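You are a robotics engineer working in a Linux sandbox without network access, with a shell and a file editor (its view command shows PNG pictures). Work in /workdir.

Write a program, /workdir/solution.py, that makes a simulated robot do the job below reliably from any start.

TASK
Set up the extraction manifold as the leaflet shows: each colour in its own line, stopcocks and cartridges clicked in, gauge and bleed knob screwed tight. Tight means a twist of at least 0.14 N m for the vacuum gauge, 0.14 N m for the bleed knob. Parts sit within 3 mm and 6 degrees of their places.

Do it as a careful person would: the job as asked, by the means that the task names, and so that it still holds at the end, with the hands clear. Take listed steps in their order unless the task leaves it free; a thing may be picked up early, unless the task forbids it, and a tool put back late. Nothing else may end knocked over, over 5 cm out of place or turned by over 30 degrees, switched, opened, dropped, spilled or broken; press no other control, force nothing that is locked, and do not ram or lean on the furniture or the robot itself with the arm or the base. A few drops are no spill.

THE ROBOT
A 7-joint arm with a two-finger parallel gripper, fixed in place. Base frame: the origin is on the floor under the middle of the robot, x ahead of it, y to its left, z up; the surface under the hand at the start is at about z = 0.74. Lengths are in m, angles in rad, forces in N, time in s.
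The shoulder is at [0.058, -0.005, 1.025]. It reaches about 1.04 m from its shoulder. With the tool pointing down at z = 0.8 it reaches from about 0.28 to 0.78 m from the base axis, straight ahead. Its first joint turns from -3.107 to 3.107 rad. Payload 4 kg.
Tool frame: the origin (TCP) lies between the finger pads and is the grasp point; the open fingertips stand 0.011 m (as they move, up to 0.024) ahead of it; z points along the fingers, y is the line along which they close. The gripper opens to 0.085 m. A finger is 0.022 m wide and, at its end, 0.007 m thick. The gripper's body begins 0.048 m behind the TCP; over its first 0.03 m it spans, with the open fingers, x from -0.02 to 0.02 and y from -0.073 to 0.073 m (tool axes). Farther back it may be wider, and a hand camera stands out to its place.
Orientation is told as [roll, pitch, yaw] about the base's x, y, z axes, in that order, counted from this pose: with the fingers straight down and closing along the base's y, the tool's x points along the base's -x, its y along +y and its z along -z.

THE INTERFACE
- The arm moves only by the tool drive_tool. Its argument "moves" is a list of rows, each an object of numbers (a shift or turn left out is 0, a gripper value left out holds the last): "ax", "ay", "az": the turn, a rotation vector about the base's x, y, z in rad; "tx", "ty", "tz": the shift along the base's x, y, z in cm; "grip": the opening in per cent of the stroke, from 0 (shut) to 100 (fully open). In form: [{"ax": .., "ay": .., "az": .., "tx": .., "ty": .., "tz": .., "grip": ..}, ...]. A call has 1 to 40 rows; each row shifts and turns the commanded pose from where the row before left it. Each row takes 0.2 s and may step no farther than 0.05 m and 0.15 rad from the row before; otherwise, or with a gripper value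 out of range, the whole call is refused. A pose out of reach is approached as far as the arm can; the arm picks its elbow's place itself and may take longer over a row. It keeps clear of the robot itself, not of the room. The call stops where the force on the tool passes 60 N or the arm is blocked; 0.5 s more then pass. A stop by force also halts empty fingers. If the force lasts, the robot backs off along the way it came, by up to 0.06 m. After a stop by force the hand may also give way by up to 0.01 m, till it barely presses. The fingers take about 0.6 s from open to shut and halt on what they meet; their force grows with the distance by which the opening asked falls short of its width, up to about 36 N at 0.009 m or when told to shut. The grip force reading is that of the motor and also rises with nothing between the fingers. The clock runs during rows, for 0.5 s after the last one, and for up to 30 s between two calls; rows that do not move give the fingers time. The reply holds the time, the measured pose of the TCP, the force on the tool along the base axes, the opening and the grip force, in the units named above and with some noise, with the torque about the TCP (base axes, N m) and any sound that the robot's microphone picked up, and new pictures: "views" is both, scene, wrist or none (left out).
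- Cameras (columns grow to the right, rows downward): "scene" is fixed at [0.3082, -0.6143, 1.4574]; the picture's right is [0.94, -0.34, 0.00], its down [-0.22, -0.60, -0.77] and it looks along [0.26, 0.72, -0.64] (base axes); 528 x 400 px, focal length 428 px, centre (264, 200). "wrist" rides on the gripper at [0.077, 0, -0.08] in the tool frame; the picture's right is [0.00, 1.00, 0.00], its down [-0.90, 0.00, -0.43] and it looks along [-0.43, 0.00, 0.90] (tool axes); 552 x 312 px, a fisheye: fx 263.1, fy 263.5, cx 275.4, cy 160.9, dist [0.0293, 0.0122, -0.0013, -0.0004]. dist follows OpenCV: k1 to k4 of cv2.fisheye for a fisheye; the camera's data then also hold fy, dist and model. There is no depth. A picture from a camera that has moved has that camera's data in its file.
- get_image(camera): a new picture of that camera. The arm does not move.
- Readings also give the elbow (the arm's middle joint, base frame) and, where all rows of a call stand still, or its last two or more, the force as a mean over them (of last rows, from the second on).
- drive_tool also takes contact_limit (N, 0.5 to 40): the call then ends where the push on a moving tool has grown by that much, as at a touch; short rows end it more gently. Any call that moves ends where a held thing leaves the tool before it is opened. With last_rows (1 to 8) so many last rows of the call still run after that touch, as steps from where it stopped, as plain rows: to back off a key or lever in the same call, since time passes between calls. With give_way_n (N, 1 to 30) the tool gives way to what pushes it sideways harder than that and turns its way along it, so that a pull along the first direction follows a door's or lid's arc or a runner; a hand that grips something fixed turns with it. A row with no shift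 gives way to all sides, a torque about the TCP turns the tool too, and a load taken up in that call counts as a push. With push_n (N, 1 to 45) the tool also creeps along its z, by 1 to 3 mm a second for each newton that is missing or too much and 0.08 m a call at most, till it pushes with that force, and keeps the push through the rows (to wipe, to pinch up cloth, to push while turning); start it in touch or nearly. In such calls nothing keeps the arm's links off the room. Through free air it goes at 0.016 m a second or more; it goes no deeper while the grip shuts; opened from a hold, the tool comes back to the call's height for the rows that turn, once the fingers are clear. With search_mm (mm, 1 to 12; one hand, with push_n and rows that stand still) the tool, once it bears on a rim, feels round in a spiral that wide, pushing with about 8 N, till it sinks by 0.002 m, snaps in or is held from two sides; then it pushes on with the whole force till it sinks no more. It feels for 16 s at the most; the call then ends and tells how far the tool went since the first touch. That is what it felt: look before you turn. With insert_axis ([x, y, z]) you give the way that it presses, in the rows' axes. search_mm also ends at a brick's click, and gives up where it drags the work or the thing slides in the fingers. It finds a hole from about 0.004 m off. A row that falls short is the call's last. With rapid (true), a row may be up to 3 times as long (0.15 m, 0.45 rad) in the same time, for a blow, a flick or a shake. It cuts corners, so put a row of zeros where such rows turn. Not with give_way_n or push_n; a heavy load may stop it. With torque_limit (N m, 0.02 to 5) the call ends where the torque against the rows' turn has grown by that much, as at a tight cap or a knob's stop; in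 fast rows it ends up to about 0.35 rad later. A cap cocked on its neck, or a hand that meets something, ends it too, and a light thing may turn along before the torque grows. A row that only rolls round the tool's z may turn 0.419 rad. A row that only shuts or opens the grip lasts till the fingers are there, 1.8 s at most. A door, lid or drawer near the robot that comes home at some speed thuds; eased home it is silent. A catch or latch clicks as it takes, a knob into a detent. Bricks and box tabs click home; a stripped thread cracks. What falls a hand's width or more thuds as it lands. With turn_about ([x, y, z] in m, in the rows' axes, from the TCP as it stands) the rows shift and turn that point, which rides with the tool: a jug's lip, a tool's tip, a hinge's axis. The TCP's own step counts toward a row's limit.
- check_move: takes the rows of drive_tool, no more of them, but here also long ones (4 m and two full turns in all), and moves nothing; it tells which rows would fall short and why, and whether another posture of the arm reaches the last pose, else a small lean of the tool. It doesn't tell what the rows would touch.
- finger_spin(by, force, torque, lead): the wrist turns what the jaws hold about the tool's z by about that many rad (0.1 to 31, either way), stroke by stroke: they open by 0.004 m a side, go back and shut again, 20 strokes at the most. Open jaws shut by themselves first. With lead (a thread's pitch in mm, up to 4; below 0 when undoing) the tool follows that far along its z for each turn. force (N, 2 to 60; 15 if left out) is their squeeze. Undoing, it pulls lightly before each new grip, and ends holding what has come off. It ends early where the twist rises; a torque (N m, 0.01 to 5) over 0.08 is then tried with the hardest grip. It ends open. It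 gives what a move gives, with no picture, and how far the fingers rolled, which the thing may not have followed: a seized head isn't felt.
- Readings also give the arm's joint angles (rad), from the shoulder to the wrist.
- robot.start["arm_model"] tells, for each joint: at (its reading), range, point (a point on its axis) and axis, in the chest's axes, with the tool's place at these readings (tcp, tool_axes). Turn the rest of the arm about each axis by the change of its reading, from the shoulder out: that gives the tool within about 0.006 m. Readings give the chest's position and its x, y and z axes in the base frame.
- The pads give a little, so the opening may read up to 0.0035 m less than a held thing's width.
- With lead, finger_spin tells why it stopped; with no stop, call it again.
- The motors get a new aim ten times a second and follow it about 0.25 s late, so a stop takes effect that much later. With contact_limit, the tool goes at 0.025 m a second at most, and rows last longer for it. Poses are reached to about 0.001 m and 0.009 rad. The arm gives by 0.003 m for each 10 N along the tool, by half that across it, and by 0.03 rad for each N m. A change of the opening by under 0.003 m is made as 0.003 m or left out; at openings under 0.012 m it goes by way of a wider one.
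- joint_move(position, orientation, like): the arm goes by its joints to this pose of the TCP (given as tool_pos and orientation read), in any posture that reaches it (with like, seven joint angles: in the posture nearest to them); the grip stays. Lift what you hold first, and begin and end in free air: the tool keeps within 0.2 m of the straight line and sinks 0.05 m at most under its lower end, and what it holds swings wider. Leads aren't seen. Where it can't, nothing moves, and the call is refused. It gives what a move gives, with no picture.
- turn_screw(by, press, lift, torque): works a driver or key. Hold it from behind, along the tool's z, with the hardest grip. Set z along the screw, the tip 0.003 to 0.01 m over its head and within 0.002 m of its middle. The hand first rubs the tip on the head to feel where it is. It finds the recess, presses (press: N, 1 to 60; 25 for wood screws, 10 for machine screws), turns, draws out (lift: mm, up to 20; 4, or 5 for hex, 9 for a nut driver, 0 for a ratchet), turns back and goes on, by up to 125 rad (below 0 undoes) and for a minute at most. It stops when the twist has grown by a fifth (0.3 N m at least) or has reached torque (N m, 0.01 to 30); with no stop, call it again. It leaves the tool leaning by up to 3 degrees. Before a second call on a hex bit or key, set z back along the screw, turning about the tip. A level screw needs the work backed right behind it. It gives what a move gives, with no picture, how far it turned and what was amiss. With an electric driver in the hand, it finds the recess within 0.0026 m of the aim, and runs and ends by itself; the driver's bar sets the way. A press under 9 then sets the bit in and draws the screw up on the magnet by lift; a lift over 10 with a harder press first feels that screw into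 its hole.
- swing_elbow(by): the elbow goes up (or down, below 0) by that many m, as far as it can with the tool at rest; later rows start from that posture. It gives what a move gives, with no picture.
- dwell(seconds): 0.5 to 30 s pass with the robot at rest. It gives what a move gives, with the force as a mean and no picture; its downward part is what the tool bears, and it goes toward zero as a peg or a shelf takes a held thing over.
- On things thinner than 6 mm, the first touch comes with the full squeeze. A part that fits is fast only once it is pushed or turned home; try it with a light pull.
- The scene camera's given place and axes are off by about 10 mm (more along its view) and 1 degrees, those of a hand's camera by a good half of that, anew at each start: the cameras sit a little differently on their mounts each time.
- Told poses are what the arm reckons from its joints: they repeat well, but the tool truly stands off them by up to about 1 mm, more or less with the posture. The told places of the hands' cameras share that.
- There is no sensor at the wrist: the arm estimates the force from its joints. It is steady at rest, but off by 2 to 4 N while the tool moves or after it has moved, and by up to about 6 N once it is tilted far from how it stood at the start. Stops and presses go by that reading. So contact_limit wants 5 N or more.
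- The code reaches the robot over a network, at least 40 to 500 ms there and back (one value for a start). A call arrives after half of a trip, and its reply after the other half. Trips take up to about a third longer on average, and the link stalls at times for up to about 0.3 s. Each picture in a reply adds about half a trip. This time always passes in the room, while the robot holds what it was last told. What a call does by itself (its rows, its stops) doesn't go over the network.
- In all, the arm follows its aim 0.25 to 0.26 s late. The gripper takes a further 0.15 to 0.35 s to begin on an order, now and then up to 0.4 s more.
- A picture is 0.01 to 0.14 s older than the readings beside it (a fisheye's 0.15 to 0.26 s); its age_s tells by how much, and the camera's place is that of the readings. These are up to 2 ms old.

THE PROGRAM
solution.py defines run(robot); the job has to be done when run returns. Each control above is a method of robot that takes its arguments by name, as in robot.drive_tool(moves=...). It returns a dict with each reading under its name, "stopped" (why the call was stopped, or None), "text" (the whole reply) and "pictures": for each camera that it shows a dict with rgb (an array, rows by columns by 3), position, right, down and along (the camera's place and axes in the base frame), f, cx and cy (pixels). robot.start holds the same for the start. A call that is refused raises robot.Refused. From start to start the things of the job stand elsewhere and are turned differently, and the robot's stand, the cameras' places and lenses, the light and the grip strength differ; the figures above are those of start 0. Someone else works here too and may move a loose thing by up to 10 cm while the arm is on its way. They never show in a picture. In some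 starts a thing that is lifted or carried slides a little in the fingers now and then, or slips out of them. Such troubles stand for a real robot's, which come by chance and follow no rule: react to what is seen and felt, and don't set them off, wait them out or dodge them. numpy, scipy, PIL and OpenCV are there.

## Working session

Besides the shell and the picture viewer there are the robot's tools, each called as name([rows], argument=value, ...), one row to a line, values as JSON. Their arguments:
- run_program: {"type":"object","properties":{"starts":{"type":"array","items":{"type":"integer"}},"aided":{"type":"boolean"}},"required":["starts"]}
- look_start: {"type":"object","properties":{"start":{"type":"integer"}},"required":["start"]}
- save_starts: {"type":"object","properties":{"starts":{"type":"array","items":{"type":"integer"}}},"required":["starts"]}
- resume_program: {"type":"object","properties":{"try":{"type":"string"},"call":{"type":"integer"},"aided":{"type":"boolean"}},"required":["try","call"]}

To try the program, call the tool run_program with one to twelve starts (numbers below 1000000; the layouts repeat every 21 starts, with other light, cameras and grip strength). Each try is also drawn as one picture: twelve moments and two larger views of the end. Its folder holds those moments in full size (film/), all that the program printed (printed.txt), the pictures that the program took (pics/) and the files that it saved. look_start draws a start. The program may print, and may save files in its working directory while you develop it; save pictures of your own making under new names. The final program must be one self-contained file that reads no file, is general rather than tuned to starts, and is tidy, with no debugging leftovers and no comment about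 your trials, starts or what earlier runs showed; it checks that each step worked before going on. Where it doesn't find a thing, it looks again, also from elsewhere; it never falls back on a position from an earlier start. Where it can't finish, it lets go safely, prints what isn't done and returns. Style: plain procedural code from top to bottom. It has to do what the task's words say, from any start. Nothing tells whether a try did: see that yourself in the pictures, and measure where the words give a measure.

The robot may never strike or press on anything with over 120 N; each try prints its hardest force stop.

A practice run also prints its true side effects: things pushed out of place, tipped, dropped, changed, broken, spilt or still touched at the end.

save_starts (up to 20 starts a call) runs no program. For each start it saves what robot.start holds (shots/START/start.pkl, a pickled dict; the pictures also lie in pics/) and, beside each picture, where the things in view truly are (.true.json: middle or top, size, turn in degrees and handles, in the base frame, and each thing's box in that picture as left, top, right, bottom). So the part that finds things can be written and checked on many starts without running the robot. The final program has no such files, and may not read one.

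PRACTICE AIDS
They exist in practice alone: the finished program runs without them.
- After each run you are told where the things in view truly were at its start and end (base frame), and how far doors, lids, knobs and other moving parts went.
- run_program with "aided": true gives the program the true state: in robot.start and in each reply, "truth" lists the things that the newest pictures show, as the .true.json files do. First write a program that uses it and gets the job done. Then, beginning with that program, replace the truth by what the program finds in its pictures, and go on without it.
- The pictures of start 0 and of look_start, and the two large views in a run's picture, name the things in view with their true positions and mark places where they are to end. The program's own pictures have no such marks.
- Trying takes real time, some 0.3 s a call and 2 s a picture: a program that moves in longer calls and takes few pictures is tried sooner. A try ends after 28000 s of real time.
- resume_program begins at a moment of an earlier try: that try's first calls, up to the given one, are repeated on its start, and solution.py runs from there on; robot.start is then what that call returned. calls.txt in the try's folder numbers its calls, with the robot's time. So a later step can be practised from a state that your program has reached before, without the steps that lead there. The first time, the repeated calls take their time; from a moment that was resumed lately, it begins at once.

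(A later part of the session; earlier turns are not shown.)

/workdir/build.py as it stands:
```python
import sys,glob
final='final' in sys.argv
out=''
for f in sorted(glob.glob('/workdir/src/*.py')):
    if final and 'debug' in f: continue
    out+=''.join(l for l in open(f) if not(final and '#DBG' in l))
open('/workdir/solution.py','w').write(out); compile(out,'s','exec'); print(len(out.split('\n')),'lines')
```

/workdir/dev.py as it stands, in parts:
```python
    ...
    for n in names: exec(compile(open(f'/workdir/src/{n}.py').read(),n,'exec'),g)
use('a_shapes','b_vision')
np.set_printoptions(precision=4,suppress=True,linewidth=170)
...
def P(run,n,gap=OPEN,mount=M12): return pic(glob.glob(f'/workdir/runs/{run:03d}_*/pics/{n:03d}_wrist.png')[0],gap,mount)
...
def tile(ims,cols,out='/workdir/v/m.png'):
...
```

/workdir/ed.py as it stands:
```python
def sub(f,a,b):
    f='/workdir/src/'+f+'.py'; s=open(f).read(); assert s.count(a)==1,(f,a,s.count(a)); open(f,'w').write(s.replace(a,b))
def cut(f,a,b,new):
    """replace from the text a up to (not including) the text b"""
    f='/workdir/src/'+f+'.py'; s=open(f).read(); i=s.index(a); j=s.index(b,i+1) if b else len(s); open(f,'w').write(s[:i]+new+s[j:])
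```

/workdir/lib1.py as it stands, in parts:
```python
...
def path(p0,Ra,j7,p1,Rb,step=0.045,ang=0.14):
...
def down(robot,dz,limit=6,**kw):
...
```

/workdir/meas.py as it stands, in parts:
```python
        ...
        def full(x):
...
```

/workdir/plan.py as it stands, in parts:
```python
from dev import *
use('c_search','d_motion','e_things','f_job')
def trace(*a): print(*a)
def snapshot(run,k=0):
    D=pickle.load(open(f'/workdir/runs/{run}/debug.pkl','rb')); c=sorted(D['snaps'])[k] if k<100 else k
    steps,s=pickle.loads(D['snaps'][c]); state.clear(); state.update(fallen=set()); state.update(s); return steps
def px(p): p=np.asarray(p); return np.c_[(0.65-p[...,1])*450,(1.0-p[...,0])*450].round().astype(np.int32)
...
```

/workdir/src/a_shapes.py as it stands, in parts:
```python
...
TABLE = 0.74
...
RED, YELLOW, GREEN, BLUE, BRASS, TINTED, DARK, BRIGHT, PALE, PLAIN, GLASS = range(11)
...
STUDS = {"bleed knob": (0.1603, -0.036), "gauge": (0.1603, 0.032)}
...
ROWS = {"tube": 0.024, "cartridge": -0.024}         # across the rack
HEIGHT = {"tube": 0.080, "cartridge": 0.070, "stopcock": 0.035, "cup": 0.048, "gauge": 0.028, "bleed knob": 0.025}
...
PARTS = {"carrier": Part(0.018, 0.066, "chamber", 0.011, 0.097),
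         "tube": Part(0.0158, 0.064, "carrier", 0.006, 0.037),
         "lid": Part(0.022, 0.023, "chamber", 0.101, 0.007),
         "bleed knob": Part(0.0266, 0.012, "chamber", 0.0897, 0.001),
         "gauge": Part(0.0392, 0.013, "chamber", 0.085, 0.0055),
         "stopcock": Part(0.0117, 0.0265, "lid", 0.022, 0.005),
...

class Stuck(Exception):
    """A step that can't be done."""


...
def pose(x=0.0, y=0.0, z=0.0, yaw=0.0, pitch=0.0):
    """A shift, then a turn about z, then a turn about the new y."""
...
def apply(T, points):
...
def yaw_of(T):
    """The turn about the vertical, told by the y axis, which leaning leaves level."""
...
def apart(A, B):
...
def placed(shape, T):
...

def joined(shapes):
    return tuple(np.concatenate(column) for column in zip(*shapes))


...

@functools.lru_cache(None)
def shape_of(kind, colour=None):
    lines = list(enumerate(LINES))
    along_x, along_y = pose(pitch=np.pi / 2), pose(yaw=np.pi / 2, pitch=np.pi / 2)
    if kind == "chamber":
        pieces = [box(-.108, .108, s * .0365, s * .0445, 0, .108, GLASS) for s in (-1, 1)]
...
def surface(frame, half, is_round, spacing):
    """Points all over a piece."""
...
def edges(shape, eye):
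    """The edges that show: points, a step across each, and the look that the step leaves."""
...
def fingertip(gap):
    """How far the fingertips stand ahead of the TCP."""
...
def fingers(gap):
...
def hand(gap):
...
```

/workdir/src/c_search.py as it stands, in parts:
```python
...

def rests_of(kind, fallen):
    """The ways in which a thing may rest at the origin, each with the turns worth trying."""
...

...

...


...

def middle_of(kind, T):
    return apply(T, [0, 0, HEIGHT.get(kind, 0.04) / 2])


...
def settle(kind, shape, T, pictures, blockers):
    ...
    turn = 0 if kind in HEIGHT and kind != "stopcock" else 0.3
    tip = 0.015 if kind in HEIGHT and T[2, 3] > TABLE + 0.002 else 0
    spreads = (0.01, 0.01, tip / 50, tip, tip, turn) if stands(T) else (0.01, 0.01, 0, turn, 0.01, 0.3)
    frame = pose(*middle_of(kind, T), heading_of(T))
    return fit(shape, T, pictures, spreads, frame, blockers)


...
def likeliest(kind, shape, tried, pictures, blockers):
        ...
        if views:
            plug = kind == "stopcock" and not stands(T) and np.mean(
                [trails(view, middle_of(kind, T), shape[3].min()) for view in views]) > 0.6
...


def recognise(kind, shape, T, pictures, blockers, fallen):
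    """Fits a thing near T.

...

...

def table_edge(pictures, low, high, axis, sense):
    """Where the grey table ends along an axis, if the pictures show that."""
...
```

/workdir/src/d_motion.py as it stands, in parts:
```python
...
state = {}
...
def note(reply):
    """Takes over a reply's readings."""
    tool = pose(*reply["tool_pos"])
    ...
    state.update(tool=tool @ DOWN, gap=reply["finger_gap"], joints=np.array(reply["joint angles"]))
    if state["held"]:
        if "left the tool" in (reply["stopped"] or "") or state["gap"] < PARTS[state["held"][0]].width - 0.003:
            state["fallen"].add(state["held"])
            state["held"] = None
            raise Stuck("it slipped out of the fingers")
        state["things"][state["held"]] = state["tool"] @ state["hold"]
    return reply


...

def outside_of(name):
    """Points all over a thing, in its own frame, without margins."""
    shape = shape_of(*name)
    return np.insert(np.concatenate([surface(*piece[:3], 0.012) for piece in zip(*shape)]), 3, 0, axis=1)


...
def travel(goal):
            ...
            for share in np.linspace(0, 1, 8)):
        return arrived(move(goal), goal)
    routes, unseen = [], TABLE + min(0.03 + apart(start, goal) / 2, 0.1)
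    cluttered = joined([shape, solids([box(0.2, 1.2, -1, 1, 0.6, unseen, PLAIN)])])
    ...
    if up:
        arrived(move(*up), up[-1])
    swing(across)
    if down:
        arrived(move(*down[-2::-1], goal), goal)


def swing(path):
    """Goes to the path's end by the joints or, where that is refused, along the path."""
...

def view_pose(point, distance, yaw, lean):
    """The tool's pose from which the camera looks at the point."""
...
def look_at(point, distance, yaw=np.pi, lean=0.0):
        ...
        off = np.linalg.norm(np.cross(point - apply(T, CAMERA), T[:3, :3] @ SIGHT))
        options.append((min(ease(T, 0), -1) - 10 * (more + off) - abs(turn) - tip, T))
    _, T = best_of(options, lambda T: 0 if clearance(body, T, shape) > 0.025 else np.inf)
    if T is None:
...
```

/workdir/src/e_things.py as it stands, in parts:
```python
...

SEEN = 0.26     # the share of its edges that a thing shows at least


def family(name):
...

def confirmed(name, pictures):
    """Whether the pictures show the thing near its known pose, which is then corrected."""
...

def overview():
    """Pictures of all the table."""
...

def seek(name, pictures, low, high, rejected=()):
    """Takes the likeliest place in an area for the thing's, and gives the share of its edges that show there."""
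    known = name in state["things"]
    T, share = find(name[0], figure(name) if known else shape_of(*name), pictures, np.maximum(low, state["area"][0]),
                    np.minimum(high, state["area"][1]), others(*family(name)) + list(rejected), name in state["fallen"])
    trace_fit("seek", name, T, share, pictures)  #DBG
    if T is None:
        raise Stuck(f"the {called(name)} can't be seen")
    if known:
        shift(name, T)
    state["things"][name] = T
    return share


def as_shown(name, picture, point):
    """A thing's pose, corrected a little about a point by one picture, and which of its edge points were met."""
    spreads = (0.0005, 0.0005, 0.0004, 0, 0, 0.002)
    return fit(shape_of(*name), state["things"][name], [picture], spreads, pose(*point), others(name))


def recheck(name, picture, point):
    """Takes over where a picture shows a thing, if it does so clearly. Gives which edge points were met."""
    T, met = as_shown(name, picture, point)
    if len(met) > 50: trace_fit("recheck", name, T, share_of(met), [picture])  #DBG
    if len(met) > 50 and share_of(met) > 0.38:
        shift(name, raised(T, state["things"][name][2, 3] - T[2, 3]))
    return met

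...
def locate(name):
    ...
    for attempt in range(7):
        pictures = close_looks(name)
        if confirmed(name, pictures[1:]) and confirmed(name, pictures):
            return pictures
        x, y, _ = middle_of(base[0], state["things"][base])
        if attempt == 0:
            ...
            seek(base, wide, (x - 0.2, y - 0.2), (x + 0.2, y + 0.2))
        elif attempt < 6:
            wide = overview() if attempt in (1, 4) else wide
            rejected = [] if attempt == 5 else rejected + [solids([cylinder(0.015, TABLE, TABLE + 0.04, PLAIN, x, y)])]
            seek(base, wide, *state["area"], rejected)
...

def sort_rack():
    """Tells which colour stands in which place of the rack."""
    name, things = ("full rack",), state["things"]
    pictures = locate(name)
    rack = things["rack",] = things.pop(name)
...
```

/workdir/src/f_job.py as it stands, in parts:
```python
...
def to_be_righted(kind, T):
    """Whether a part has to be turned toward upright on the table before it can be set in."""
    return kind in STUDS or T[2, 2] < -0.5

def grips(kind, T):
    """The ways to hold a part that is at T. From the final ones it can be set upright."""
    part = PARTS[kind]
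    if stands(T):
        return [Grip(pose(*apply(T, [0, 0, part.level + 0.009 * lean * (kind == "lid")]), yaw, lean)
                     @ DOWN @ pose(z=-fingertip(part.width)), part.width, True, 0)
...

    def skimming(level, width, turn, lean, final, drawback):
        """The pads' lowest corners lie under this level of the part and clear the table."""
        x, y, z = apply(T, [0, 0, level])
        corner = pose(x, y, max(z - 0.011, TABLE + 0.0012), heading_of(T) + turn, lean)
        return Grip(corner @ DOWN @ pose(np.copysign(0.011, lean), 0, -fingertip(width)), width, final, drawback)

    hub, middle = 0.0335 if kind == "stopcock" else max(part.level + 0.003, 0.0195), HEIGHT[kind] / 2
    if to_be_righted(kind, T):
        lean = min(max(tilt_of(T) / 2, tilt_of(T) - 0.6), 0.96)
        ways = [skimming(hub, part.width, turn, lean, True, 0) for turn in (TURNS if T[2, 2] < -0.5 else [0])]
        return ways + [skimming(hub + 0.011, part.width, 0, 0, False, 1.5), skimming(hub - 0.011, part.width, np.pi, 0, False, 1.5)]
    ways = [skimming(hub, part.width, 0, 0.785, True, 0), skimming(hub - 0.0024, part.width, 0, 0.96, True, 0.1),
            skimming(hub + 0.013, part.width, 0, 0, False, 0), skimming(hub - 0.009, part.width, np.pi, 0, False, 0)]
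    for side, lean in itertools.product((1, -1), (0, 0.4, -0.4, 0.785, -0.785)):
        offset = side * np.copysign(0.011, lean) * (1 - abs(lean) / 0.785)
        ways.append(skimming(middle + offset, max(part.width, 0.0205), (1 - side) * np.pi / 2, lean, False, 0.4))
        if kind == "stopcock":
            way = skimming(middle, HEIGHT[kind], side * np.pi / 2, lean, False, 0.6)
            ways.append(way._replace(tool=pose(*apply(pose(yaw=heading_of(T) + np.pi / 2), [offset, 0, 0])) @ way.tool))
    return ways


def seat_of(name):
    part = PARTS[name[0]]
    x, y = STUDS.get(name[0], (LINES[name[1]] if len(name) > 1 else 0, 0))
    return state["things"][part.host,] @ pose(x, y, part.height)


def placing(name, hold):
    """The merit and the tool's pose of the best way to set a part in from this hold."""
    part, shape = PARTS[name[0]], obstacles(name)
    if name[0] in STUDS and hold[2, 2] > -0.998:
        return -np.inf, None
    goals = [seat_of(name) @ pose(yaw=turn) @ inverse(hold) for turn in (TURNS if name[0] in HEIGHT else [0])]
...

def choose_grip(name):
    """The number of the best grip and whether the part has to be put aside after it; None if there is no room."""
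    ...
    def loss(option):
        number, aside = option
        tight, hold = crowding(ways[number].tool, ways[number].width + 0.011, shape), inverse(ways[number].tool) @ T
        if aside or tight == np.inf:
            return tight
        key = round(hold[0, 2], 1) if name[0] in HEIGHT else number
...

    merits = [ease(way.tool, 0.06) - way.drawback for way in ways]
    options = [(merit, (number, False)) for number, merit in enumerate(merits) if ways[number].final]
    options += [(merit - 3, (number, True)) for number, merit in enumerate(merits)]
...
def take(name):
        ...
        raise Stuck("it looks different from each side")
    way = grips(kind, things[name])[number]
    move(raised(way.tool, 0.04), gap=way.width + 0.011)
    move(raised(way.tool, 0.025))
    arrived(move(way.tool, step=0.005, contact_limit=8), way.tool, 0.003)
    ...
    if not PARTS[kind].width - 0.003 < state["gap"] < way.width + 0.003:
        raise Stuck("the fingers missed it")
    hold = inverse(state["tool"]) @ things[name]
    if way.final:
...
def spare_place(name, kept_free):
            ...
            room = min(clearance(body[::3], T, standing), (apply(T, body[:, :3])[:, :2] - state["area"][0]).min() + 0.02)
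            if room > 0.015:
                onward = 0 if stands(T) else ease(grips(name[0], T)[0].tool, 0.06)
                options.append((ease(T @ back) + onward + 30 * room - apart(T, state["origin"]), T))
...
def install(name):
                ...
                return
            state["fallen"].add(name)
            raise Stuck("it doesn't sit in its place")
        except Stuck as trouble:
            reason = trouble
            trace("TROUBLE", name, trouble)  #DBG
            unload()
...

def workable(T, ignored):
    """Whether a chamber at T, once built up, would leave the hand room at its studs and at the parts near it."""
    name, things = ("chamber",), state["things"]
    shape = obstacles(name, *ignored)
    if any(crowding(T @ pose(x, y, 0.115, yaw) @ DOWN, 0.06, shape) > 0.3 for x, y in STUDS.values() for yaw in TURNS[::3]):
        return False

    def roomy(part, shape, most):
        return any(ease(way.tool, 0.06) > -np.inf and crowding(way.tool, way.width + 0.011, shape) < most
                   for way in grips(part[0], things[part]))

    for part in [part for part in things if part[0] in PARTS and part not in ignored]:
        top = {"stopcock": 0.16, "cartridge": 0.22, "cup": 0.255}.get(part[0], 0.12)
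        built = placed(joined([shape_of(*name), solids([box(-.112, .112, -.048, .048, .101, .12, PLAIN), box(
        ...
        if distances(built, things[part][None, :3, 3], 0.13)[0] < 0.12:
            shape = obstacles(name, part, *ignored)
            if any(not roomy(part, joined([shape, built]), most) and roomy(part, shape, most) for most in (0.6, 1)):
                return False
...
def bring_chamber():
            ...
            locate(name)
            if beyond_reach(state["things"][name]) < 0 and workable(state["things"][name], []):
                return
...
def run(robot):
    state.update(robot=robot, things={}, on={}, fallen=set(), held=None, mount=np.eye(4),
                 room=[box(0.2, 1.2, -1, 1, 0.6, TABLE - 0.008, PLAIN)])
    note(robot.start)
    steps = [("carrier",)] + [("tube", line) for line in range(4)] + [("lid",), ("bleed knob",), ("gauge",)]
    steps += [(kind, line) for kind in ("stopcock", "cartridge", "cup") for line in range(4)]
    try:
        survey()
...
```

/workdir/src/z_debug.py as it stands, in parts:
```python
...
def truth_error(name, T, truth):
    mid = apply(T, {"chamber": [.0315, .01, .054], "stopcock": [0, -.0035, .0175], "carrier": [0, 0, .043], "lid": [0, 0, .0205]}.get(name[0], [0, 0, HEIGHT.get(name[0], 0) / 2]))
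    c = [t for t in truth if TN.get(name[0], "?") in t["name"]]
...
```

View /workdir/v/m.png

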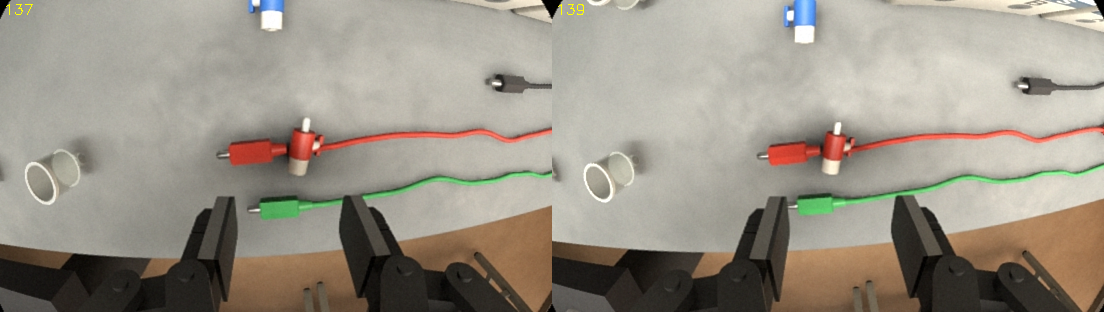

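```bash
cd /workdir && cp -r src src_030 && cat > e1.py <<'E'
from ed import *
# ---- rests on floors
cut('c_search','def rests_of(','def middle_of(','''def rests_of(kind, fallen, floor):
    """The ways in which a thing may rest on a floor, over the origin, each with the turns worth trying.

    A floor over the table may have holes for a part to stand in.
    """
    def turns(count):
        return np.arange(count) * 2 * np.pi / count

    def lying(height, roll=0.0, pitch=np.pi / 2):
        return pose(z=floor + height, pitch=pitch) @ pose(z=-HEIGHT[kind] / 2, yaw=roll), turns(16)

    spins, holed = turns(8 if kind == "stopcock" else 1), int(floor > TABLE)
    upright, upturned = (pose(z=floor), spins), (pose(z=floor + HEIGHT.get(kind, 0), pitch=np.pi), spins)
    if kind == "stopcock":
        return ([lying(0.007, roll) for roll in (0.33, -0.6, -1.57, -2.54, -3.47)]
                + [(pose(z=floor - 0.0055), spins)] * holed + [upturned] * fallen)
    if kind == "cup":
        return [upright, lying(0.0142), lying(0.0142, pitch=1.134)] + [(pose(z=floor - 0.012), spins)] * holed + [upturned] * fallen
    if kind == "gauge":
        return [upright] + [lying(0.0199), lying(0.0166, pitch=0.888), upturned] * fallen
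    if kind == "bleed knob":
        return [upright] + [lying(0.0135), lying(0.0128, pitch=1.317), upturned] * fallen
    if kind in ROWS:
        return [lying(0.008)]
    return [(pose(z=floor), np.linspace(-0.1, 0.1, 7) if kind in ("leaflet", "apparatus") else turns(120))]


def stands(T):
    return T[2, 2] > 0.9


def lies(T):
    return abs(T[2, 2]) <= 0.9


def heading_of(T):
    """Where a lying thing's top points, or how another is turned."""
    return np.arctan2(T[1, 2], T[0, 2]) if lies(T) else yaw_of(T)


''')
sub('c_search','''    tip = 0.015 if kind in HEIGHT and T[2, 3] > TABLE + 0.002 else 0
    spreads = (0.01, 0.01, tip / 50, tip, tip, turn) if stands(T) else (0.01, 0.01, 0, turn, 0.01, 0.3)
''','''    tip = 0.015 if kind in HEIGHT and stands(T) and T[2, 3] > TABLE + 0.002 else 0
    spreads = (0.01, 0.01, 0, turn, 0.01, 0.3) if lies(T) else (0.01, 0.01, tip / 50, tip, tip, turn)
''')
sub('c_search','kind == "stopcock" and not stands(T) and np.mean(','kind == "stopcock" and lies(T) and np.mean(')
cut('c_search','def recognise(','def table_edge(','''def recognise(kind, shape, T, pictures, blockers, fallen, floor):
    """Fits a thing near T.

    One that lies is also tried end for end and in its other ways of lying, one that has fallen in all ways.
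    """
    tried, (x, y, _) = [(0, T)], middle_of(kind, T)
    for rest, turns in rests_of(kind, fallen, floor):
        if fallen and kind in HEIGHT:
            tried += [(0, pose(x, y, yaw=turn) @ rest) for turn in turns]
        elif lies(T) and lies(rest):
            tried += [(0, pose(x, y, yaw=heading_of(T) + flip) @ rest) for flip in (0, np.pi)]
    return likeliest(kind, shape, tried, pictures, blockers)


''')
sub('e_things','''SEEN = 0.26     # the share of its edges that a thing shows at least
''','''SEEN = 0.26     # the share of its edges that a thing shows at least
TOPS = {("holder",): (0.089, 0.044, 0.018), ("rack",): (0.089, 0.044, 0.034), ("lid",): (0.112, 0.048, 0.0184)}
''')
cut('e_things','def confirmed(','def overview(','''def floor_under(kind, T):
    """The height of the table, or of the flat top that bears a small part at T."""
    for top in TOPS.keys() & state["things"].keys() if kind in HEIGHT else ():
        x, y, z = apply(inverse(state["things"][top]), middle_of(kind, T))
        if abs(x) < TOPS[top][0] and abs(y) < TOPS[top][1] and z > TOPS[top][2]:
            return state["things"][top][2, 3] + TOPS[top][2]
    return TABLE


def confirmed(name, pictures, least=SEEN):
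    """Whether the pictures show the thing near its known pose, which is then corrected."""
    kind, T = name[0], state["things"][name]
    T, share = recognise(kind, shape_of(*name), T, pictures, others(name), name in state["fallen"], floor_under(kind, T))
    trace_fit("confirm", name, T, share, pictures)  #DBG
    if share > least:
        shift(name, T)
    return share > least


''')
cut('e_things','def seek(','def as_shown(','''def seek(name, pictures, low, high, rejected=()):
    """Takes the likeliest place in an area for the thing's, and gives the share of its edges that show there.

    A small part is also sought on the holder and, if it has fallen, on the other flat tops.
    """
    kind, things, fallen = name[0], state["things"], name in state["fallen"]
    shape, blockers = figure(name) if name in things else shape_of(*name), others(*family(name)) + list(rejected)
    plan = plan_of(pictures, np.maximum(low, state["area"][0]), np.minimum(high, state["area"][1]), blockers)
    tried = guesses(plan, shape, rests_of(kind, fallen, TABLE))
    for top in [top for top in list(TOPS)[:3 if fallen else 1] if top in things and kind in HEIGHT]:
        middle, floor = things[top][:2, 3], things[top][2, 3] + TOPS[top][2]
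        plan = plan_of(pictures, middle - 0.12, middle + 0.12, others(name, top) + list(rejected))
        tried += [guess for guess in guesses(plan, shape, rests_of(kind, fallen, floor)) if floor_under(kind, guess[1]) == floor]
    if name in things:
        tried.append((tried[0][0], things[name]))
    T, _ = likeliest(kind, shape, tried, pictures, blockers)
    if T is None:
        raise Stuck(f"the {called(name)} can't be seen")
    T, share = recognise(kind, shape, T, pictures, blockers, fallen, floor_under(kind, T))
    trace_fit("seek", name, T, share, pictures)  #DBG
    if name in things:
        shift(name, T)
    things[name] = T
    return share


''')
sub('e_things','''        pictures = close_looks(name)
        if confirmed(name, pictures[1:]) and confirmed(name, pictures):
            return pictures
''','''        pictures, least = close_looks(name), 0.55 if attempt == 0 and name in state["fallen"] else SEEN
        if confirmed(name, pictures[1:], least) and confirmed(name, pictures, least):
            return pictures
''')
sub('e_things','''        elif attempt < 6:
''','''        elif attempt < 6:
            state["fallen"].update([base] if attempt > 2 else [])
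''')
sub('e_things','''    sort_rack()
''','''    sort_rack()
    plan = plan_of(pictures, *state["area"], others())
    state["litter"] = plan["grid"][np.maximum(evidence(plan, TABLE, TINTED, 0.003), evidence(plan, TABLE, DARK, 0.003)) > 0.75]
''')
# ---- slips
sub('d_motion','''    if state["held"]:
        if "left the tool" in (reply["stopped"] or "") or state["gap"] < PARTS[state["held"][0]].width - 0.003:
            state["fallen"].add(state["held"])
            state["held"] = None
            raise Stuck("it slipped out of the fingers")
        state["things"][state["held"]] = state["tool"] @ state["hold"]
    return reply
''','''    name, things = state["held"], state["things"]
    if name and ("left the tool" in (reply["stopped"] or "") or state["gap"] < PARTS[name[0]].width - 0.003):
        things[name] = min(state["origin"], seat_of(name), key=lambda T: apart(T, things[name]))
        state["fallen"].add(name)
        state["held"] = None
        raise Stuck("it slipped out of the fingers")
    if name:
        things[name] = state["tool"] @ state["hold"]
    return reply
''')
sub('d_motion','''    """Takes over a reply's readings."""''','''    """Takes over a reply's readings. A part that has slipped out is first sought at the nearer end of its way."""''')
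# ---- falling short
sub('d_motion','''        return arrived(move(goal), goal)
''','''        return follow([goal])
''')
sub('d_motion','''        arrived(move(*up), up[-1])
''','''        follow(up)
''')
sub('d_motion','''        arrived(move(*down[-2::-1], goal), goal)
''','''        follow(down[-2::-1] + [goal])
''')
cut('d_motion','def swing(','def view_pose(','''def by_joints(goal):
    """The reply to a move by the joints; None if it is refused."""
    orientation = Rotation.from_matrix((goal @ DOWN)[:3, :3]).as_euler("xyz")
    try:
        return call("joint_move", position=goal[:3, 3].tolist(), orientation=orientation.tolist(), like=posture(goal).tolist())
    except state["robot"].Refused:
        trace("   REFUSED", state["tool"][:3, 3], state["joints"], goal[:3, 3], posture(goal))  #DBG
        return None


def follow(path):
    """Drives along a free path. Where the arm falls short, it tries short steps, and then its joints."""
    goal, reply = path[-1], move(*path)
    if apart(state["tool"], goal) > 0.01 and not reply["stopped"]:
        trace("   SHORT1", state["tool"][:3, 3] * 100, goal[:3, 3] * 100, goal[:3, 2], state["joints"], posture(goal), repr(reply["text"][250:400]))  #DBG
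        reply = move(goal, step=0.01)
    if apart(state["tool"], goal) > 0.01 and not reply["stopped"]:
        trace("   SHORT2", state["tool"][:3, 3] * 100, state["joints"], repr(reply["text"][250:400]))  #DBG
        reply = by_joints(goal) or reply
    arrived(reply, goal)


def arrived(reply, goal, within=0.01):
    if apart(state["tool"], goal) > within:
        trace("   SHORT", state["tool"][:3, 3] * 100, goal[:3, 3] * 100, goal[:3, 2], state["joints"], posture(goal), repr(reply["text"][250:400]))  #DBG
        raise Stuck(f"the arm stopped short ({reply['stopped'] or 'out of reach'})")


''')
sub('d_motion','''    swing(across)
''','''    arrived(by_joints(across[-1]) or move(*across[1:]), across[-1])
''')
sub('d_motion','''        options.append((min(ease(T, 0), -1) - 10 * (more + off) - abs(turn) - tip, T))
''','''        folded = max(posture(T)[3] - 2.25, 0)
        options.append((min(ease(T, 0), -1) - 10 * (more + off) - abs(turn) - tip - 5 * folded, T))
''')
# ---- grips
cut('f_job','''    def skimming(''','def seat_of(','''    def skimming(level, width, turn, lean, final, drawback):
        """The pads' lowest corners lie under this level of the part and clear its floor."""
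        x, y, z = apply(T, [0, 0, level])
        corner = pose(x, y, max(z - 0.011, floor + 0.0012), heading_of(T) + turn, lean)
        return Grip(corner @ DOWN @ pose(np.copysign(0.011, lean), 0, -fingertip(width)), width, final, drawback)

    def pinch(turn, offset, drawback):
        """Straight down on as much of the part as lies between the pads, which are offset from its middle."""
        x, y, z = middle_of(kind, T)
        frame = pose(x, y, max(z - 0.011, floor + 0.0012), heading_of(T) + turn) @ pose(offset)
        x, y, _ = apply(inverse(frame) @ T, outside_of((kind, 0), 0.003)[:, :3]).T
        low, high = y[abs(x) < 0.012].min(), y[abs(x) < 0.012].max()
        return Grip(frame @ pose(y=(low + high) / 2) @ DOWN @ pose(z=-fingertip(high - low)), high - low, False, drawback)

    hub, middle = 0.0335 if kind == "stopcock" else max(part.level + 0.003, 0.0195), HEIGHT[kind] / 2
    if not lies(T):
        width = 0.026 if kind == "stopcock" else part.width
        return [skimming(hub, width, turn, 0.96, True, 0) for turn in TURNS] + [pinch(turn, 0, 1.5) for turn in TURNS[::2]]
    if kind in STUDS:
        lean = min(max(tilt_of(T) / 2, tilt_of(T) - 0.6), 0.96)
        return [skimming(hub, part.width, 0, lean, True, 0), skimming(hub + 0.011, part.width, 0, 0, False, 1.5),
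                skimming(hub - 0.011, part.width, np.pi, 0, False, 1.5)]
    ways = [skimming(hub, part.width, 0, 0.785, True, 0), skimming(hub - 0.0024, part.width, 0, 0.96, True, 0.1),
            skimming(hub + 0.013, part.width, 0, 0, False, 0), skimming(hub - 0.009, part.width, np.pi, 0, False, 0)]
    for side, lean in itertools.product((1, -1), (0, 0.4, -0.4, 0.785, -0.785)):
        offset = side * np.copysign(0.011, lean) * (1 - abs(lean) / 0.785)
        ways.append(skimming(middle + offset, max(part.width, 0.0205), (1 - side) * np.pi / 2, lean, False, 0.4))
    for turn, share in itertools.product(TURNS if kind == "stopcock" else (0, np.pi), (0, 0.5, -0.5, 1, -1)):
        ways.append(pinch(turn, share * (0.007 + 0.6 * middle * abs(np.cos(turn))), 0.6 + 0.5 * abs(np.sin(2 * turn)) + 0.4 * abs(share)))
    return ways


''')
sub('f_job','''    part = PARTS[kind]
    if stands(T):
        return [Grip(''','''    part, floor = PARTS[kind], floor_under(kind, T)
    if stands(T):
        return [Grip(''')
sub('f_job','return kind in STUDS or T[2, 2] < -0.5','return kind in STUDS or not lies(T)')
sub('d_motion','''def outside_of(name):
    """Points all over a thing, in its own frame, without margins."""
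    shape = shape_of(*name)
    return np.insert(np.concatenate([surface(*piece[:3], 0.012) for piece in zip(*shape)]), 3, 0, axis=1)
''','''@functools.lru_cache(None)
def outside_of(name, spacing=0.012):
    """Points all over a thing, in its own frame, without margins."""
    return np.insert(np.concatenate([surface(*piece[:3], spacing) for piece in zip(*shape_of(*name))]), 3, 0, axis=1)
''')
sub('f_job','''        if aside or tight == np.inf:
''','''        tight += 8 * max(tight - 0.5, 0)
        if aside or tight == np.inf:
''')
sub('f_job','''    merits = [ease(way.tool, 0.06) - way.drawback for way in ways]
''','''    merits = [ease(way.tool, 0.06) - way.drawback - 2 * state["missed"][name, number] for number, way in enumerate(ways)]
''')
sub('f_job','''    way = grips(kind, things[name])[number]
    move(''','''    way = grips(kind, things[name])[number]
    state["missed"][name, number] += 1
    move(''')
sub('f_job','''        raise Stuck("the fingers missed it")
''','''        state["fallen"].add(name)
        raise Stuck("the fingers missed it")
    state["missed"].clear()
    state["fallen"].discard(name)
''')
sub('f_job','''            if room > 0.015:
''','''            if room > 0.015 and (abs(state["litter"] - (x, y)).max(1) > 0.025 + HEIGHT[name[0]] / 2).all():
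''' .replace('HEIGHT[name[0]] / 2','HEIGHT.get(name[0], 0) / 2'))
sub('f_job','fallen=set(), held=None','fallen=set(), missed=collections.Counter(), held=None')
# ---- workable with a margin
sub('a_shapes','''def joined(''','''def grown(shape, margin):
    return (shape[0], shape[1] + margin) + shape[2:]


def joined(''')
sub('f_job','def workable(T, ignored):','def workable(T, ignored, margin):')
sub('f_job','''    shape = obstacles(name, *ignored)
    if any(crowding(T @ pose(x, y, 0.115''','''    shape = grown(obstacles(name, *ignored), margin)
    if any(crowding(T @ pose(x, y, 0.115''')
sub('f_job','''                   for way in grips(part[0], things[part]))''','''                   for way in grips(part[0], things[part]) if way.drawback < 0.7)''')
sub('f_job','joined([shape, built])','joined([shape, grown(built, margin)])')
sub('f_job','workable(T, ignored):\n            return','workable(T, ignored, 0.006):\n            return')
sub('f_job','workable(state["things"][name], [])','workable(state["things"][name], [], 0)')
E
python3 e1.py; sed -i 's/state.update(fallen=set())/state.update(fallen=set(),missed=collections.Counter(),litter=np.zeros((0,2)))/' plan.py exp.py; python3 build.py; cat dev.py bench.py | head -90; python3 t33.py
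```

```text
1818 lines
import glob,json,sys,time,pickle
def use(*names):
    g=sys._getframe(1).f_globals
    for n in names: exec(compile(open(f'/workdir/src/{n}.py').read(),n,'exec'),g)
use('a_shapes','b_vision')
np.set_printoptions(precision=4,suppress=True,linewidth=170)
NOM=np.eye(4); NOM[:3,3]=CAMERA; NOM[:3,:3]=np.array([[0,1,0],[-0.902,0,-0.432],[-0.432,0,0.902]]).T
def pic(f,gap=OPEN,mount=None):
    raw=json.load(open(f.replace('.png','.json'))); raw['rgb']=cv2.imread(f)[:,:,::-1].copy()
    p=develop(raw,np.eye(4),gap); p['tool']=p['told']@inverse(NOM); p['fingers']=placed(fingers(gap),p['tool']); p['rgb']=raw['rgb']
    if mount is not None: p['pose']=p['told']@screw(mount)
    return p
M12=np.load('/workdir/mount12.npy')
def P(run,n,gap=OPEN,mount=M12): return pic(glob.glob(f'/workdir/runs/{run:03d}_*/pics/{n:03d}_wrist.png')[0],gap,mount)
def overlay(p,shapes,size=400,margin=12,blockers=[],text=''):
    ms=[measure(p,s,1.5,blockers) for s in shapes]; pts=np.concatenate([m[0] for m in ms]); good=np.concatenate([m[3]&(abs(m[1])<.9) for m in ms])
    uv=project(p,pts) if len(pts) else np.array([[0,0],[552,312.]])
    c=(uv.min(0)+uv.max(0))/2; h=np.ptp(uv,axis=0).max()/2+margin; k=size/(2*h)
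    A=np.array([[k,0,size/2-k*c[0]],[0,k,size/2-k*c[1]]]); im=cv2.warpAffine(p['rgb'][:,:,::-1].copy(),A,(size,size),flags=cv2.INTER_CUBIC)
    for u,g in zip(uv@A[:,:2].T+A[:,2],good): cv2.circle(im,tuple(u.round().astype(int).tolist()),1,(255,255,0) if g else (255,0,255),-1)
    cv2.putText(im,text,(3,12),0,0.42,(0,0,0),3); cv2.putText(im,text,(3,12),0,0.42,(0,255,255),1)
    return im
def tile(ims,cols,out='/workdir/v/m.png'):
    ims=list(ims)
    while len(ims)%cols: ims.append(np.zeros_like(ims[0]))
    cv2.imwrite(out,np.vstack([np.hstack(ims[i:i+cols]) for i in range(0,len(ims),cols)]))
def lying(x,y,z,hub,roll,mid): return pose(x,y,z,hub,np.pi/2)@pose(z=-mid,yaw=roll)
# bench.py RUNS... : shares of recorded fits with the current code, and of the same fits moved away / in a wrong colour
from tune import *
import collections
def gather(runs,kinds,most=12):
    items=collections.defaultdict(list)
    for r in runs:
        D=load(r); by=collections.defaultdict(list)
        for n,f in enumerate(D['fits']):
            if f['tag'] in('confirm','hold','sits','recheck') and f['name'][0] in kinds and f['pics']: by[f['name'],f['tag']].append(n)
        for k,ns in by.items():
            for n in ns[::max(1,len(ns)//most)][:most]: items[k[0]].append((r,n,D['fits'][n],pics_of(D,n)[:1]))
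    return items
def report(items):
    for name,its in sorted(items.items(),key=str):
        good,null,wrong,mv=[],[],[],[]
        for r,n,f,ps in its:
            T,sh,_=refit(f,ps,shape_of(*name)); good.append((sh,r[-7:],n)); mv.append(apart(T,f['T'])*1000)
            if f['tag']!='hold':
                g=dict(f,T=pose(.018,.018)@f['T']); null.append(refit(g,ps,shape_of(*name))[1])
                if len(name)>1 and name[0]!='cup': wrong.append(refit(f,ps,shape_of(name[0],(name[1]+1)%4))[1])
        good.sort(); s=[g[0] for g in good]
        print(name,len(s),'share min %.2f q25 %.2f med %.2f'%(s[0],np.quantile(s,.25),np.median(s)),good[0][1:],'| null med %.2f max %.2f'%(np.median(null),max(null)) if null else '','| wrong med %.2f max %.2f'%(np.median(wrong),max(wrong)) if wrong else '','| moved %.1f'%np.median(mv))
if __name__=='__main__':
    kinds=sys.argv[1].split(','); report(gather(sys.argv[2:],kinds))
027_start17 ('stopcock', 1) gap -6.0 foot [-65.  22.  12.] top [-67.  22.  47.] handle [-0.1  1.  -0. ] (10, False)
027_start17 ('stopcock', 2) gap 3.3 foot [-124.   60.    7.] top [-95.  40.   7.] handle [ 0.5  0.8 -0.4] (97, True)
027_start19 ('cup', 0) gap 3.1 foot [-91.  50.   6.] top [-91.  51.  54.] handle [1.  0.1 0. ] (9, False)
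027_start5 ('cup', 3) gap 4.8 foot [52. 50.  4.] top [53. 94. 24.] handle [ 1. -0.  0.] (2, True)
027_start9 ('stopcock', 2) gap 5.1 foot [53. 49.  7.] top [53. 84.  7.] handle [-1.  -0.  -0.2] (2, True)
027_start9 ('cup', 2) gap 6.9 foot [-21.  64.   0.] top [-21.  64.  48.] handle [ 1. -0. -0.] (9, False)
030_start13 ('stopcock', 0) gap 2.8 foot [-34.  47.   7.] top [-32.  82.   7.] handle [ 0.9 -0.1 -0.3] (10, True)
030_start14 ('stopcock', 0) gap 1.5 foot [102. -37.   7.] top [109.  -3.   7.] handle [-0.9  0.2  0.3] (46, True)
030_start14 ('stopcock', 1) gap -0.6 foot [-31.  44.   7.] top [-44.  77.   7.] handle [-0.9 -0.4 -0.2] (73, True)
030_start14 ('stopcock', 2) gap -1.3 foot [-63.  46.   7.] top [-88.  71.   7.] handle [-0.7 -0.7 -0.3] None
030_start15 ('cup', 3) gap 10.5 foot [101.  14.   4.] top [144.  13.  24.] handle [-0. -1.  0.] (2, True)
030_start22 ('stopcock', 1) gap -0.3 foot [-78. -66.   7.] top [-46. -52.   7.] handle [-0.4  0.9 -0.2] (97, True)
030_start5 ('cup', 3) gap 4.8 foot [53. 50.  4.] top [53. 94. 24.] handle [ 1.  0. -0.] (2, True)
030_start7 ('stopcock', 0) gap 0.4 foot [-93. -25.   7.] top [-117.  -51.    7.] handle [ 0.7 -0.7 -0.3] (124, True)
030_start8 ('stopcock', 0) gap 4.9 foot [102.  -2.   7.] top [118.  30.   7.] handle [-0.9  0.4 -0.3] (3, True)
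030_start8 ('stopcock', 1) gap 1.6 foot [88. 68.  7.] top [56. 54.  7.] handle [ 0.4 -0.9 -0. ] (100, True)
030_start8 ('stopcock', 2) gap 0.7 foot [-90.  46.   7.] top [-120.   28.    7.] handle [ 0.5 -0.8 -0.4] (119, True)
030_start9 ('stopcock', 2) gap 5.0 foot [53. 49.  7.] top [52. 84.  7.] handle [-1.  -0.  -0.2] (2, True)
030_start9 ('cup', 2) gap 6.5 foot [-21.  64.   0.] top [-21.  64.  48.] handle [ 1.  0. -0.] (9, False)
```

```bash
cd /workdir && cat > t34.py <<'E'
from plan import *
C=[(0,0,220),(0,200,220),(0,160,0),(200,60,0),(30,150,200),(200,0,200),(40,40,40),(255,255,255),(200,200,200),(150,150,150),(190,200,150)]
ims=[]
for a in sys.argv[1:]:
    r,k=a.split(':'); snapshot(r,0); n=('stopcock',int(k))
    for j in range(int(k)): state['things'].pop(('stopcock',j))
    T=state['things'][n]; t0=time.time(); ch=choose_grip(n); dt=time.time()-t0
    c=middle_of('stopcock',T); P=lambda p:(np.c_[-(p[:,1]-c[1]),-(p[:,0]-c[0])]*3000+140).round().astype(np.int32)
    im=np.full((280,280,3),235,np.uint8)
    for p in sorted([p for s in others() for p in zip(*s)],key=lambda p:p[0][2,3]): cv2.fillConvexPoly(im,cv2.convexHull(P(surface(*p[:3],.003 if p[1].max()<.03 else .05))),C[p[3]])
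    if ch:
        w=grips('stopcock',T)[ch[0]]
        for p in list(zip(*placed(fingers(w.width+.011),w.tool)))[:2]: cv2.polylines(im,[cv2.convexHull(P(surface(*p[:3],.05)))],True,(0,0,0))
        cv2.putText(im,'%s %d cl %.1f %.1fs'%(a[4:],ch[0],1000*clearance(hand(round(w.width+.011,3)),w.tool,obstacles(n)),dt),(3,14),0,.5,(0,0,0))
    ims.append(im)
tile(ims,4)
E
python3 t34.py 030_start7:0 030_start8:1 030_start8:2 030_start14:0 030_start14:1 030_start14:2 030_start22:1 027_start17:2
```

```text
(no output)
```

View /workdir/v/m.png

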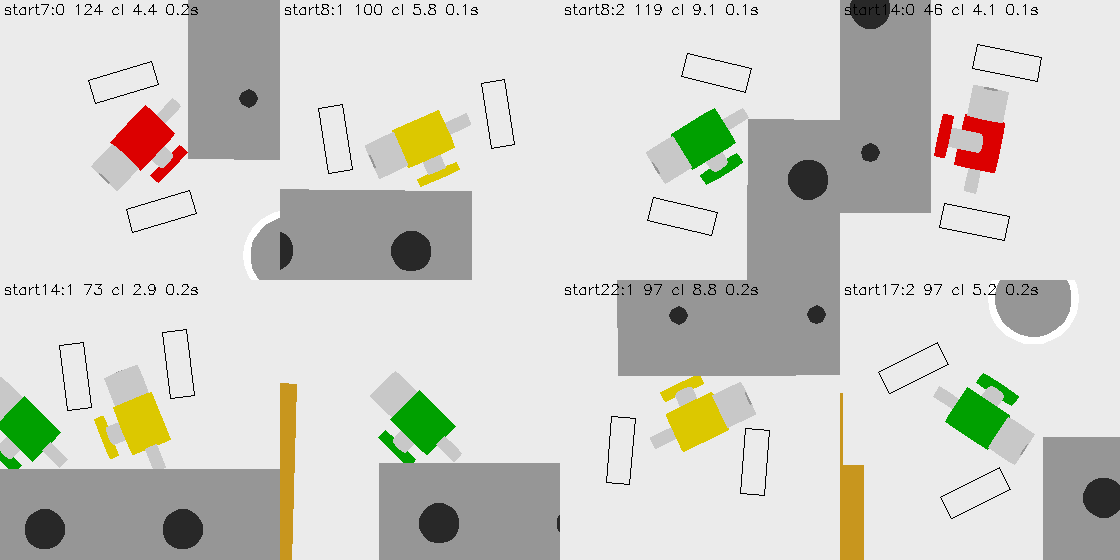

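```bash
cd /workdir && cat > e1.py <<'E'
from ed import *
sub('f_job','''        """Straight down on as much of the part as lies between the pads, which are offset from its middle."""
''','''        """Straight down on as much of the part as lies between the pads; the worse if it is widest at their edges."""
''')
sub('f_job','''        low, high = y[abs(x) < 0.012].min(), y[abs(x) < 0.012].max()
        return Grip(frame @ pose(y=(low + high) / 2) @ DOWN @ pose(z=-fingertip(high - low)), high - low, False, drawback)
''','''        between, width = y[abs(x) < 0.012], np.ptp(y[abs(x) < 0.012])
        tool = frame @ pose(y=between.min() + width / 2) @ DOWN @ pose(z=-fingertip(width))
        return Grip(tool, width, False, drawback + 150 * (width - np.ptp(y[abs(x) < 0.008])))
''')
sub('f_job','''        ways.append(pinch(turn, share * (0.007 + 0.6 * middle * abs(np.cos(turn))), 0.6 + 0.5 * abs(np.sin(2 * turn)) + 0.4 * abs(share)))
''','''        offset = share * (0.007 + 0.3 * middle * np.cos(turn) ** 2)
        ways.append(pinch(turn, offset, 0.6 + 0.3 * abs(np.sin(2 * turn)) + 0.2 * abs(share)))
''')
sub('f_job','''def choose_grip(name):''','''def tightness(way, shape):
    """How much a grip suffers from what stands around; steeply so in the last millimetres."""
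    tight = crowding(way.tool, way.width + 0.011, shape)
    return tight + 8 * max(tight - 0.55, 0)


def choose_grip(name):''')
sub('f_job','''crowding(ways[number].tool, ways[number].width + 0.011, shape), inverse(ways[number].tool) @ T
        tight += 8 * max(tight - 0.5, 0)
''','''tightness(ways[number], shape), inverse(ways[number].tool) @ T
''')
cut('f_job','    def roomy(','    for part in [part','''    def trouble(part, shape):
        ways = [(-way.drawback, way) for way in grips(part[0], things[part]) if ease(way.tool, 0.06) > -np.inf]
        return -best_of(ways, lambda way: max(tightness(way, shape) - 0.5, 0))[0]

''')
sub('f_job','''            if any(not roomy(part, joined([shape, grown(built, margin)]), most) and roomy(part, shape, most) for most in (0.6, 1)):
''','''            if trouble(part, joined([shape, grown(built, margin)])) > max(trouble(part, shape) + 0.4, 0.9):
''')
E
python3 e1.py; python3 build.py; python3 t34.py 030_start7:0 030_start8:1 030_start8:2 030_start14:0 030_start14:1 030_start14:2 030_start22:1 027_start17:2; cat t30.py
```

```text
1825 lines
from plan import *
ims=[]
def take(name):
    way=grips(name[0],state["things"][name])[choose_grip(name)[0]]; state.update(hold=inverse(way.tool)@state["things"][name],origin=state["things"][name],rest=state["things"][name],gap=way.width,held=name)
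def put_down(T): state["things"][state["held"]]=T; state["held"]=None
import plan; plan.take=take; plan.put_down=put_down
for r in sys.argv[1:]:
    snapshot(r); T=state['things']['chamber',]; t0=time.time(); w=workable(T,[])
    print(r,'beyond %.3f'%beyond_reach(T),w,'%.1f'%(time.time()-t0))
    if not w:
        for k in range(4):
            p=slide_path([]); print('  path',p and len(p),time.time()-t0)
            if p: break
            p=slide_path(movable_parts()); print('  path2',p and len(p),time.time()-t0)
            if p is None: break
            make_way(p)
        if p: ims.append(draw([(placed(shape_of('chamber'),p[-1]),(0,0,255))],r)); print(len(p)>1 and len(wall_grip(p)[1]))
tile(ims,2)
```

View /workdir/v/m.png

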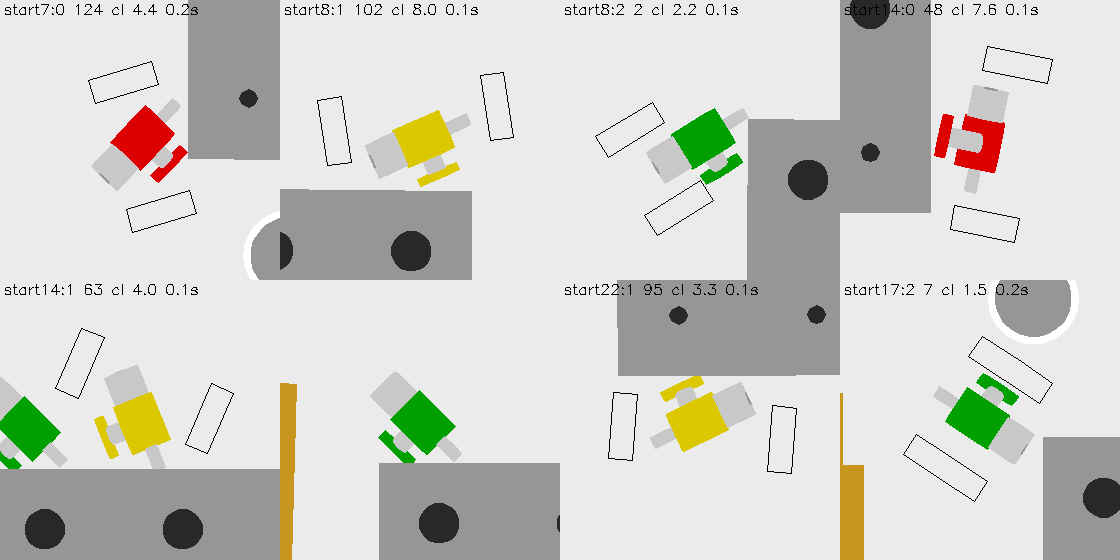

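```bash
cd /workdir && sed -i 's/skimming(hub + 0.013, part.width, 0, 0, False, 0), skimming(hub - 0.009,/skimming(hub + 0.014, part.width, 0, 0, False, 0), skimming(hub - 0.008,/' src/f_job.py && sed -i 's/w=workable(T,\[\])/w=workable(T,[],0)/' t30.py && time python3 t30.py $(ls -d runs/030_* runs/027_* | cut -d/ -f2 | grep -v -e 030_start11 -e 030_start17) 2>&1 | tail -50
```

```text
make way ('stopcock', 2) 3 [0.5687 0.2099] -1.5902106978641515
  path 3 8.326336860656738
3
027_start17 beyond -0.084 True 0.7
027_start18 beyond 0.066 True 0.2
027_start19 beyond -0.091 True 0.2
027_start5 beyond -0.048 True 0.3
027_start6 beyond 0.139 False 0.0
  path None 0.7415053844451904
  path2 9 1.9921519756317139
make way ('lid',) 9 [0.5355 0.2051] -0.17359987050456122
  path 9 6.610116720199585
9
027_start9 beyond -0.098 True 0.3
030_start10 beyond -0.101 False 0.2
  path None 1.1536128520965576
  path2 3 1.921825885772705
make way ('stopcock', 2) 3 [0.5686 0.2098] -1.5902401608425285
  path 3 8.196417570114136
3
030_start13 beyond -0.095 False 0.2
  path None 3.935945749282837
  path2 2 5.088109016418457
make way ('lid',) 2 [0.5602 0.1603] -1.5729291024418346
  path None 16.6349835395813
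  path2 2 17.74629497528076
make way ('stopcock', 2) 2 [0.5602 0.1603] -1.5729291024418346
  path 2 25.410897970199585
2
030_start14 beyond -0.084 False 0.2
  path None 2.271784543991089
  path2 4 7.123815059661865
make way ('lid',) 4 [0.5602 0.0284] -1.8399151406940994
  path 7 16.3711040019989
7
030_start15 beyond -0.112 True 0.3
030_start16 beyond -0.113 True 0.2
030_start22 beyond -0.031 False 0.2
  path 3 1.517228603363037
3
030_start5 beyond -0.047 False 0.2
  path 3 5.940624952316284
3
030_start7 beyond -0.018 False 0.3
  path 2 2.4596779346466064
2
030_start8 beyond -0.054 False 0.1
  path 2 1.6095037460327148
2
030_start9 beyond -0.098 True 0.2
real	1m29.639s
user	1m26.637s
sys	0m0.150s
```

```bash
cd /workdir && cat > e1.py <<'E'
from ed import *
sub('a_shapes','''

class Stuck(''','''
# A thing's name is its kind and, if it has one, its line. These are the leaflet's steps.
STEPS = ([("carrier",)] + [("tube", line) for line in range(4)] + [("lid",), ("bleed knob",), ("gauge",)]
         + [(kind, line) for kind in ("stopcock", "cartridge", "cup") for line in range(4)])


class Stuck(''')
sub('f_job','''    steps = [("carrier",)] + [("tube", line) for line in range(4)] + [("lid",), ("bleed knob",), ("gauge",)]
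    steps += [(kind, line) for kind in ("stopcock", "cartridge", "cup") for line in range(4)]
''','''    steps = list(STEPS)
''')
sub('f_job','''    for part in [part for part in things if part[0] in PARTS and part not in ignored]:
''','''    for part in [part for part in STEPS if part not in ignored]:
''')
sub('f_job','''            shape = obstacles(name, part, *ignored)
''','''            shape = obstacles(name, part, *STEPS[:STEPS.index(part)], *ignored)
            if not margin: trace("   trouble", part, trouble(part, joined([shape, grown(built, margin)])), trouble(part, shape))  #DBG
''')
E
python3 e1.py; sed -i "s/^def trace(\*a): print(\*a)/def trace(*a):\n    if a[0]!='   trouble' or a[2]>.9: print(*[round(x,2) if isinstance(x,float) else x for x in a])/" plan.py; time python3 t30.py $(ls -d runs/030_* runs/027_* | cut -d/ -f2 | grep -v -e 030_start11 -e 030_start17 -e 027_start10 -e 027_start9 -e 027_start5) 2>&1 | cut -c1-80
```

```text
027_start0 beyond 0.134 False 0.0
  path None 3.0184555053710938
  path2 9 5.408365249633789
make way ('lid',) 9 [0.5158 0.2462] -0.1
  path 9 9.977697134017944
9
   trouble ('stopcock', 2) 1.67 1.67
027_start17 beyond -0.084 True 0.9
027_start18 beyond 0.066 True 0.4
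027_start19 beyond -0.091 True 0.3
027_start6 beyond 0.139 False 0.0
  path None 0.6517302989959717
  path2 9 2.082596778869629
make way ('lid',) 9 [0.5355 0.2051] -0.17
  path 9 6.586760997772217
9
   trouble ('stopcock', 2) inf 0.4
030_start10 beyond -0.101 False 0.6
  path None 1.8799009323120117
  path2 3 2.6423521041870117
make way ('stopcock', 2) 3 [0.5686 0.2098] -1.59
  path 3 8.634444236755371
3
   trouble ('stopcock', 1) inf 0.4
030_start13 beyond -0.095 False 0.6
  path None 5.104039430618286
  path2 2 6.261423587799072
make way ('lid',) 2 [0.5602 0.1603] -1.57
  path None 19.455734252929688
  path2 2 20.567794799804688
make way ('stopcock', 2) 2 [0.5602 0.1603] -1.57
  path 2 28.018375158309937
2
   trouble ('stopcock', 1) inf 0
030_start14 beyond -0.084 False 0.5
  path None 3.062068462371826
  path2 4 9.109293460845947
make way ('lid',) 4 [0.5602 0.0284] -1.84
  path 7 18.553242206573486
7
030_start15 beyond -0.112 True 0.5
030_start16 beyond -0.113 True 0.3
   trouble ('stopcock', 0) inf 0
030_start22 beyond -0.031 False 0.5
  path 3 1.7243914604187012
3
   trouble ('stopcock', 3) 1.29 0
030_start5 beyond -0.047 False 0.4
  path 3 6.984847545623779
3
   trouble ('stopcock', 0) 2.33 0
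030_start7 beyond -0.018 False 0.7
  path 2 3.8201794624328613
2
   trouble ('stopcock', 2) 1.14 0
030_start8 beyond -0.054 False 0.5
  path 2 2.6781277656555176
2
030_start9 beyond -0.098 True 0.4
real	1m32.037s
user	1m28.895s
sys	0m0.121s
```

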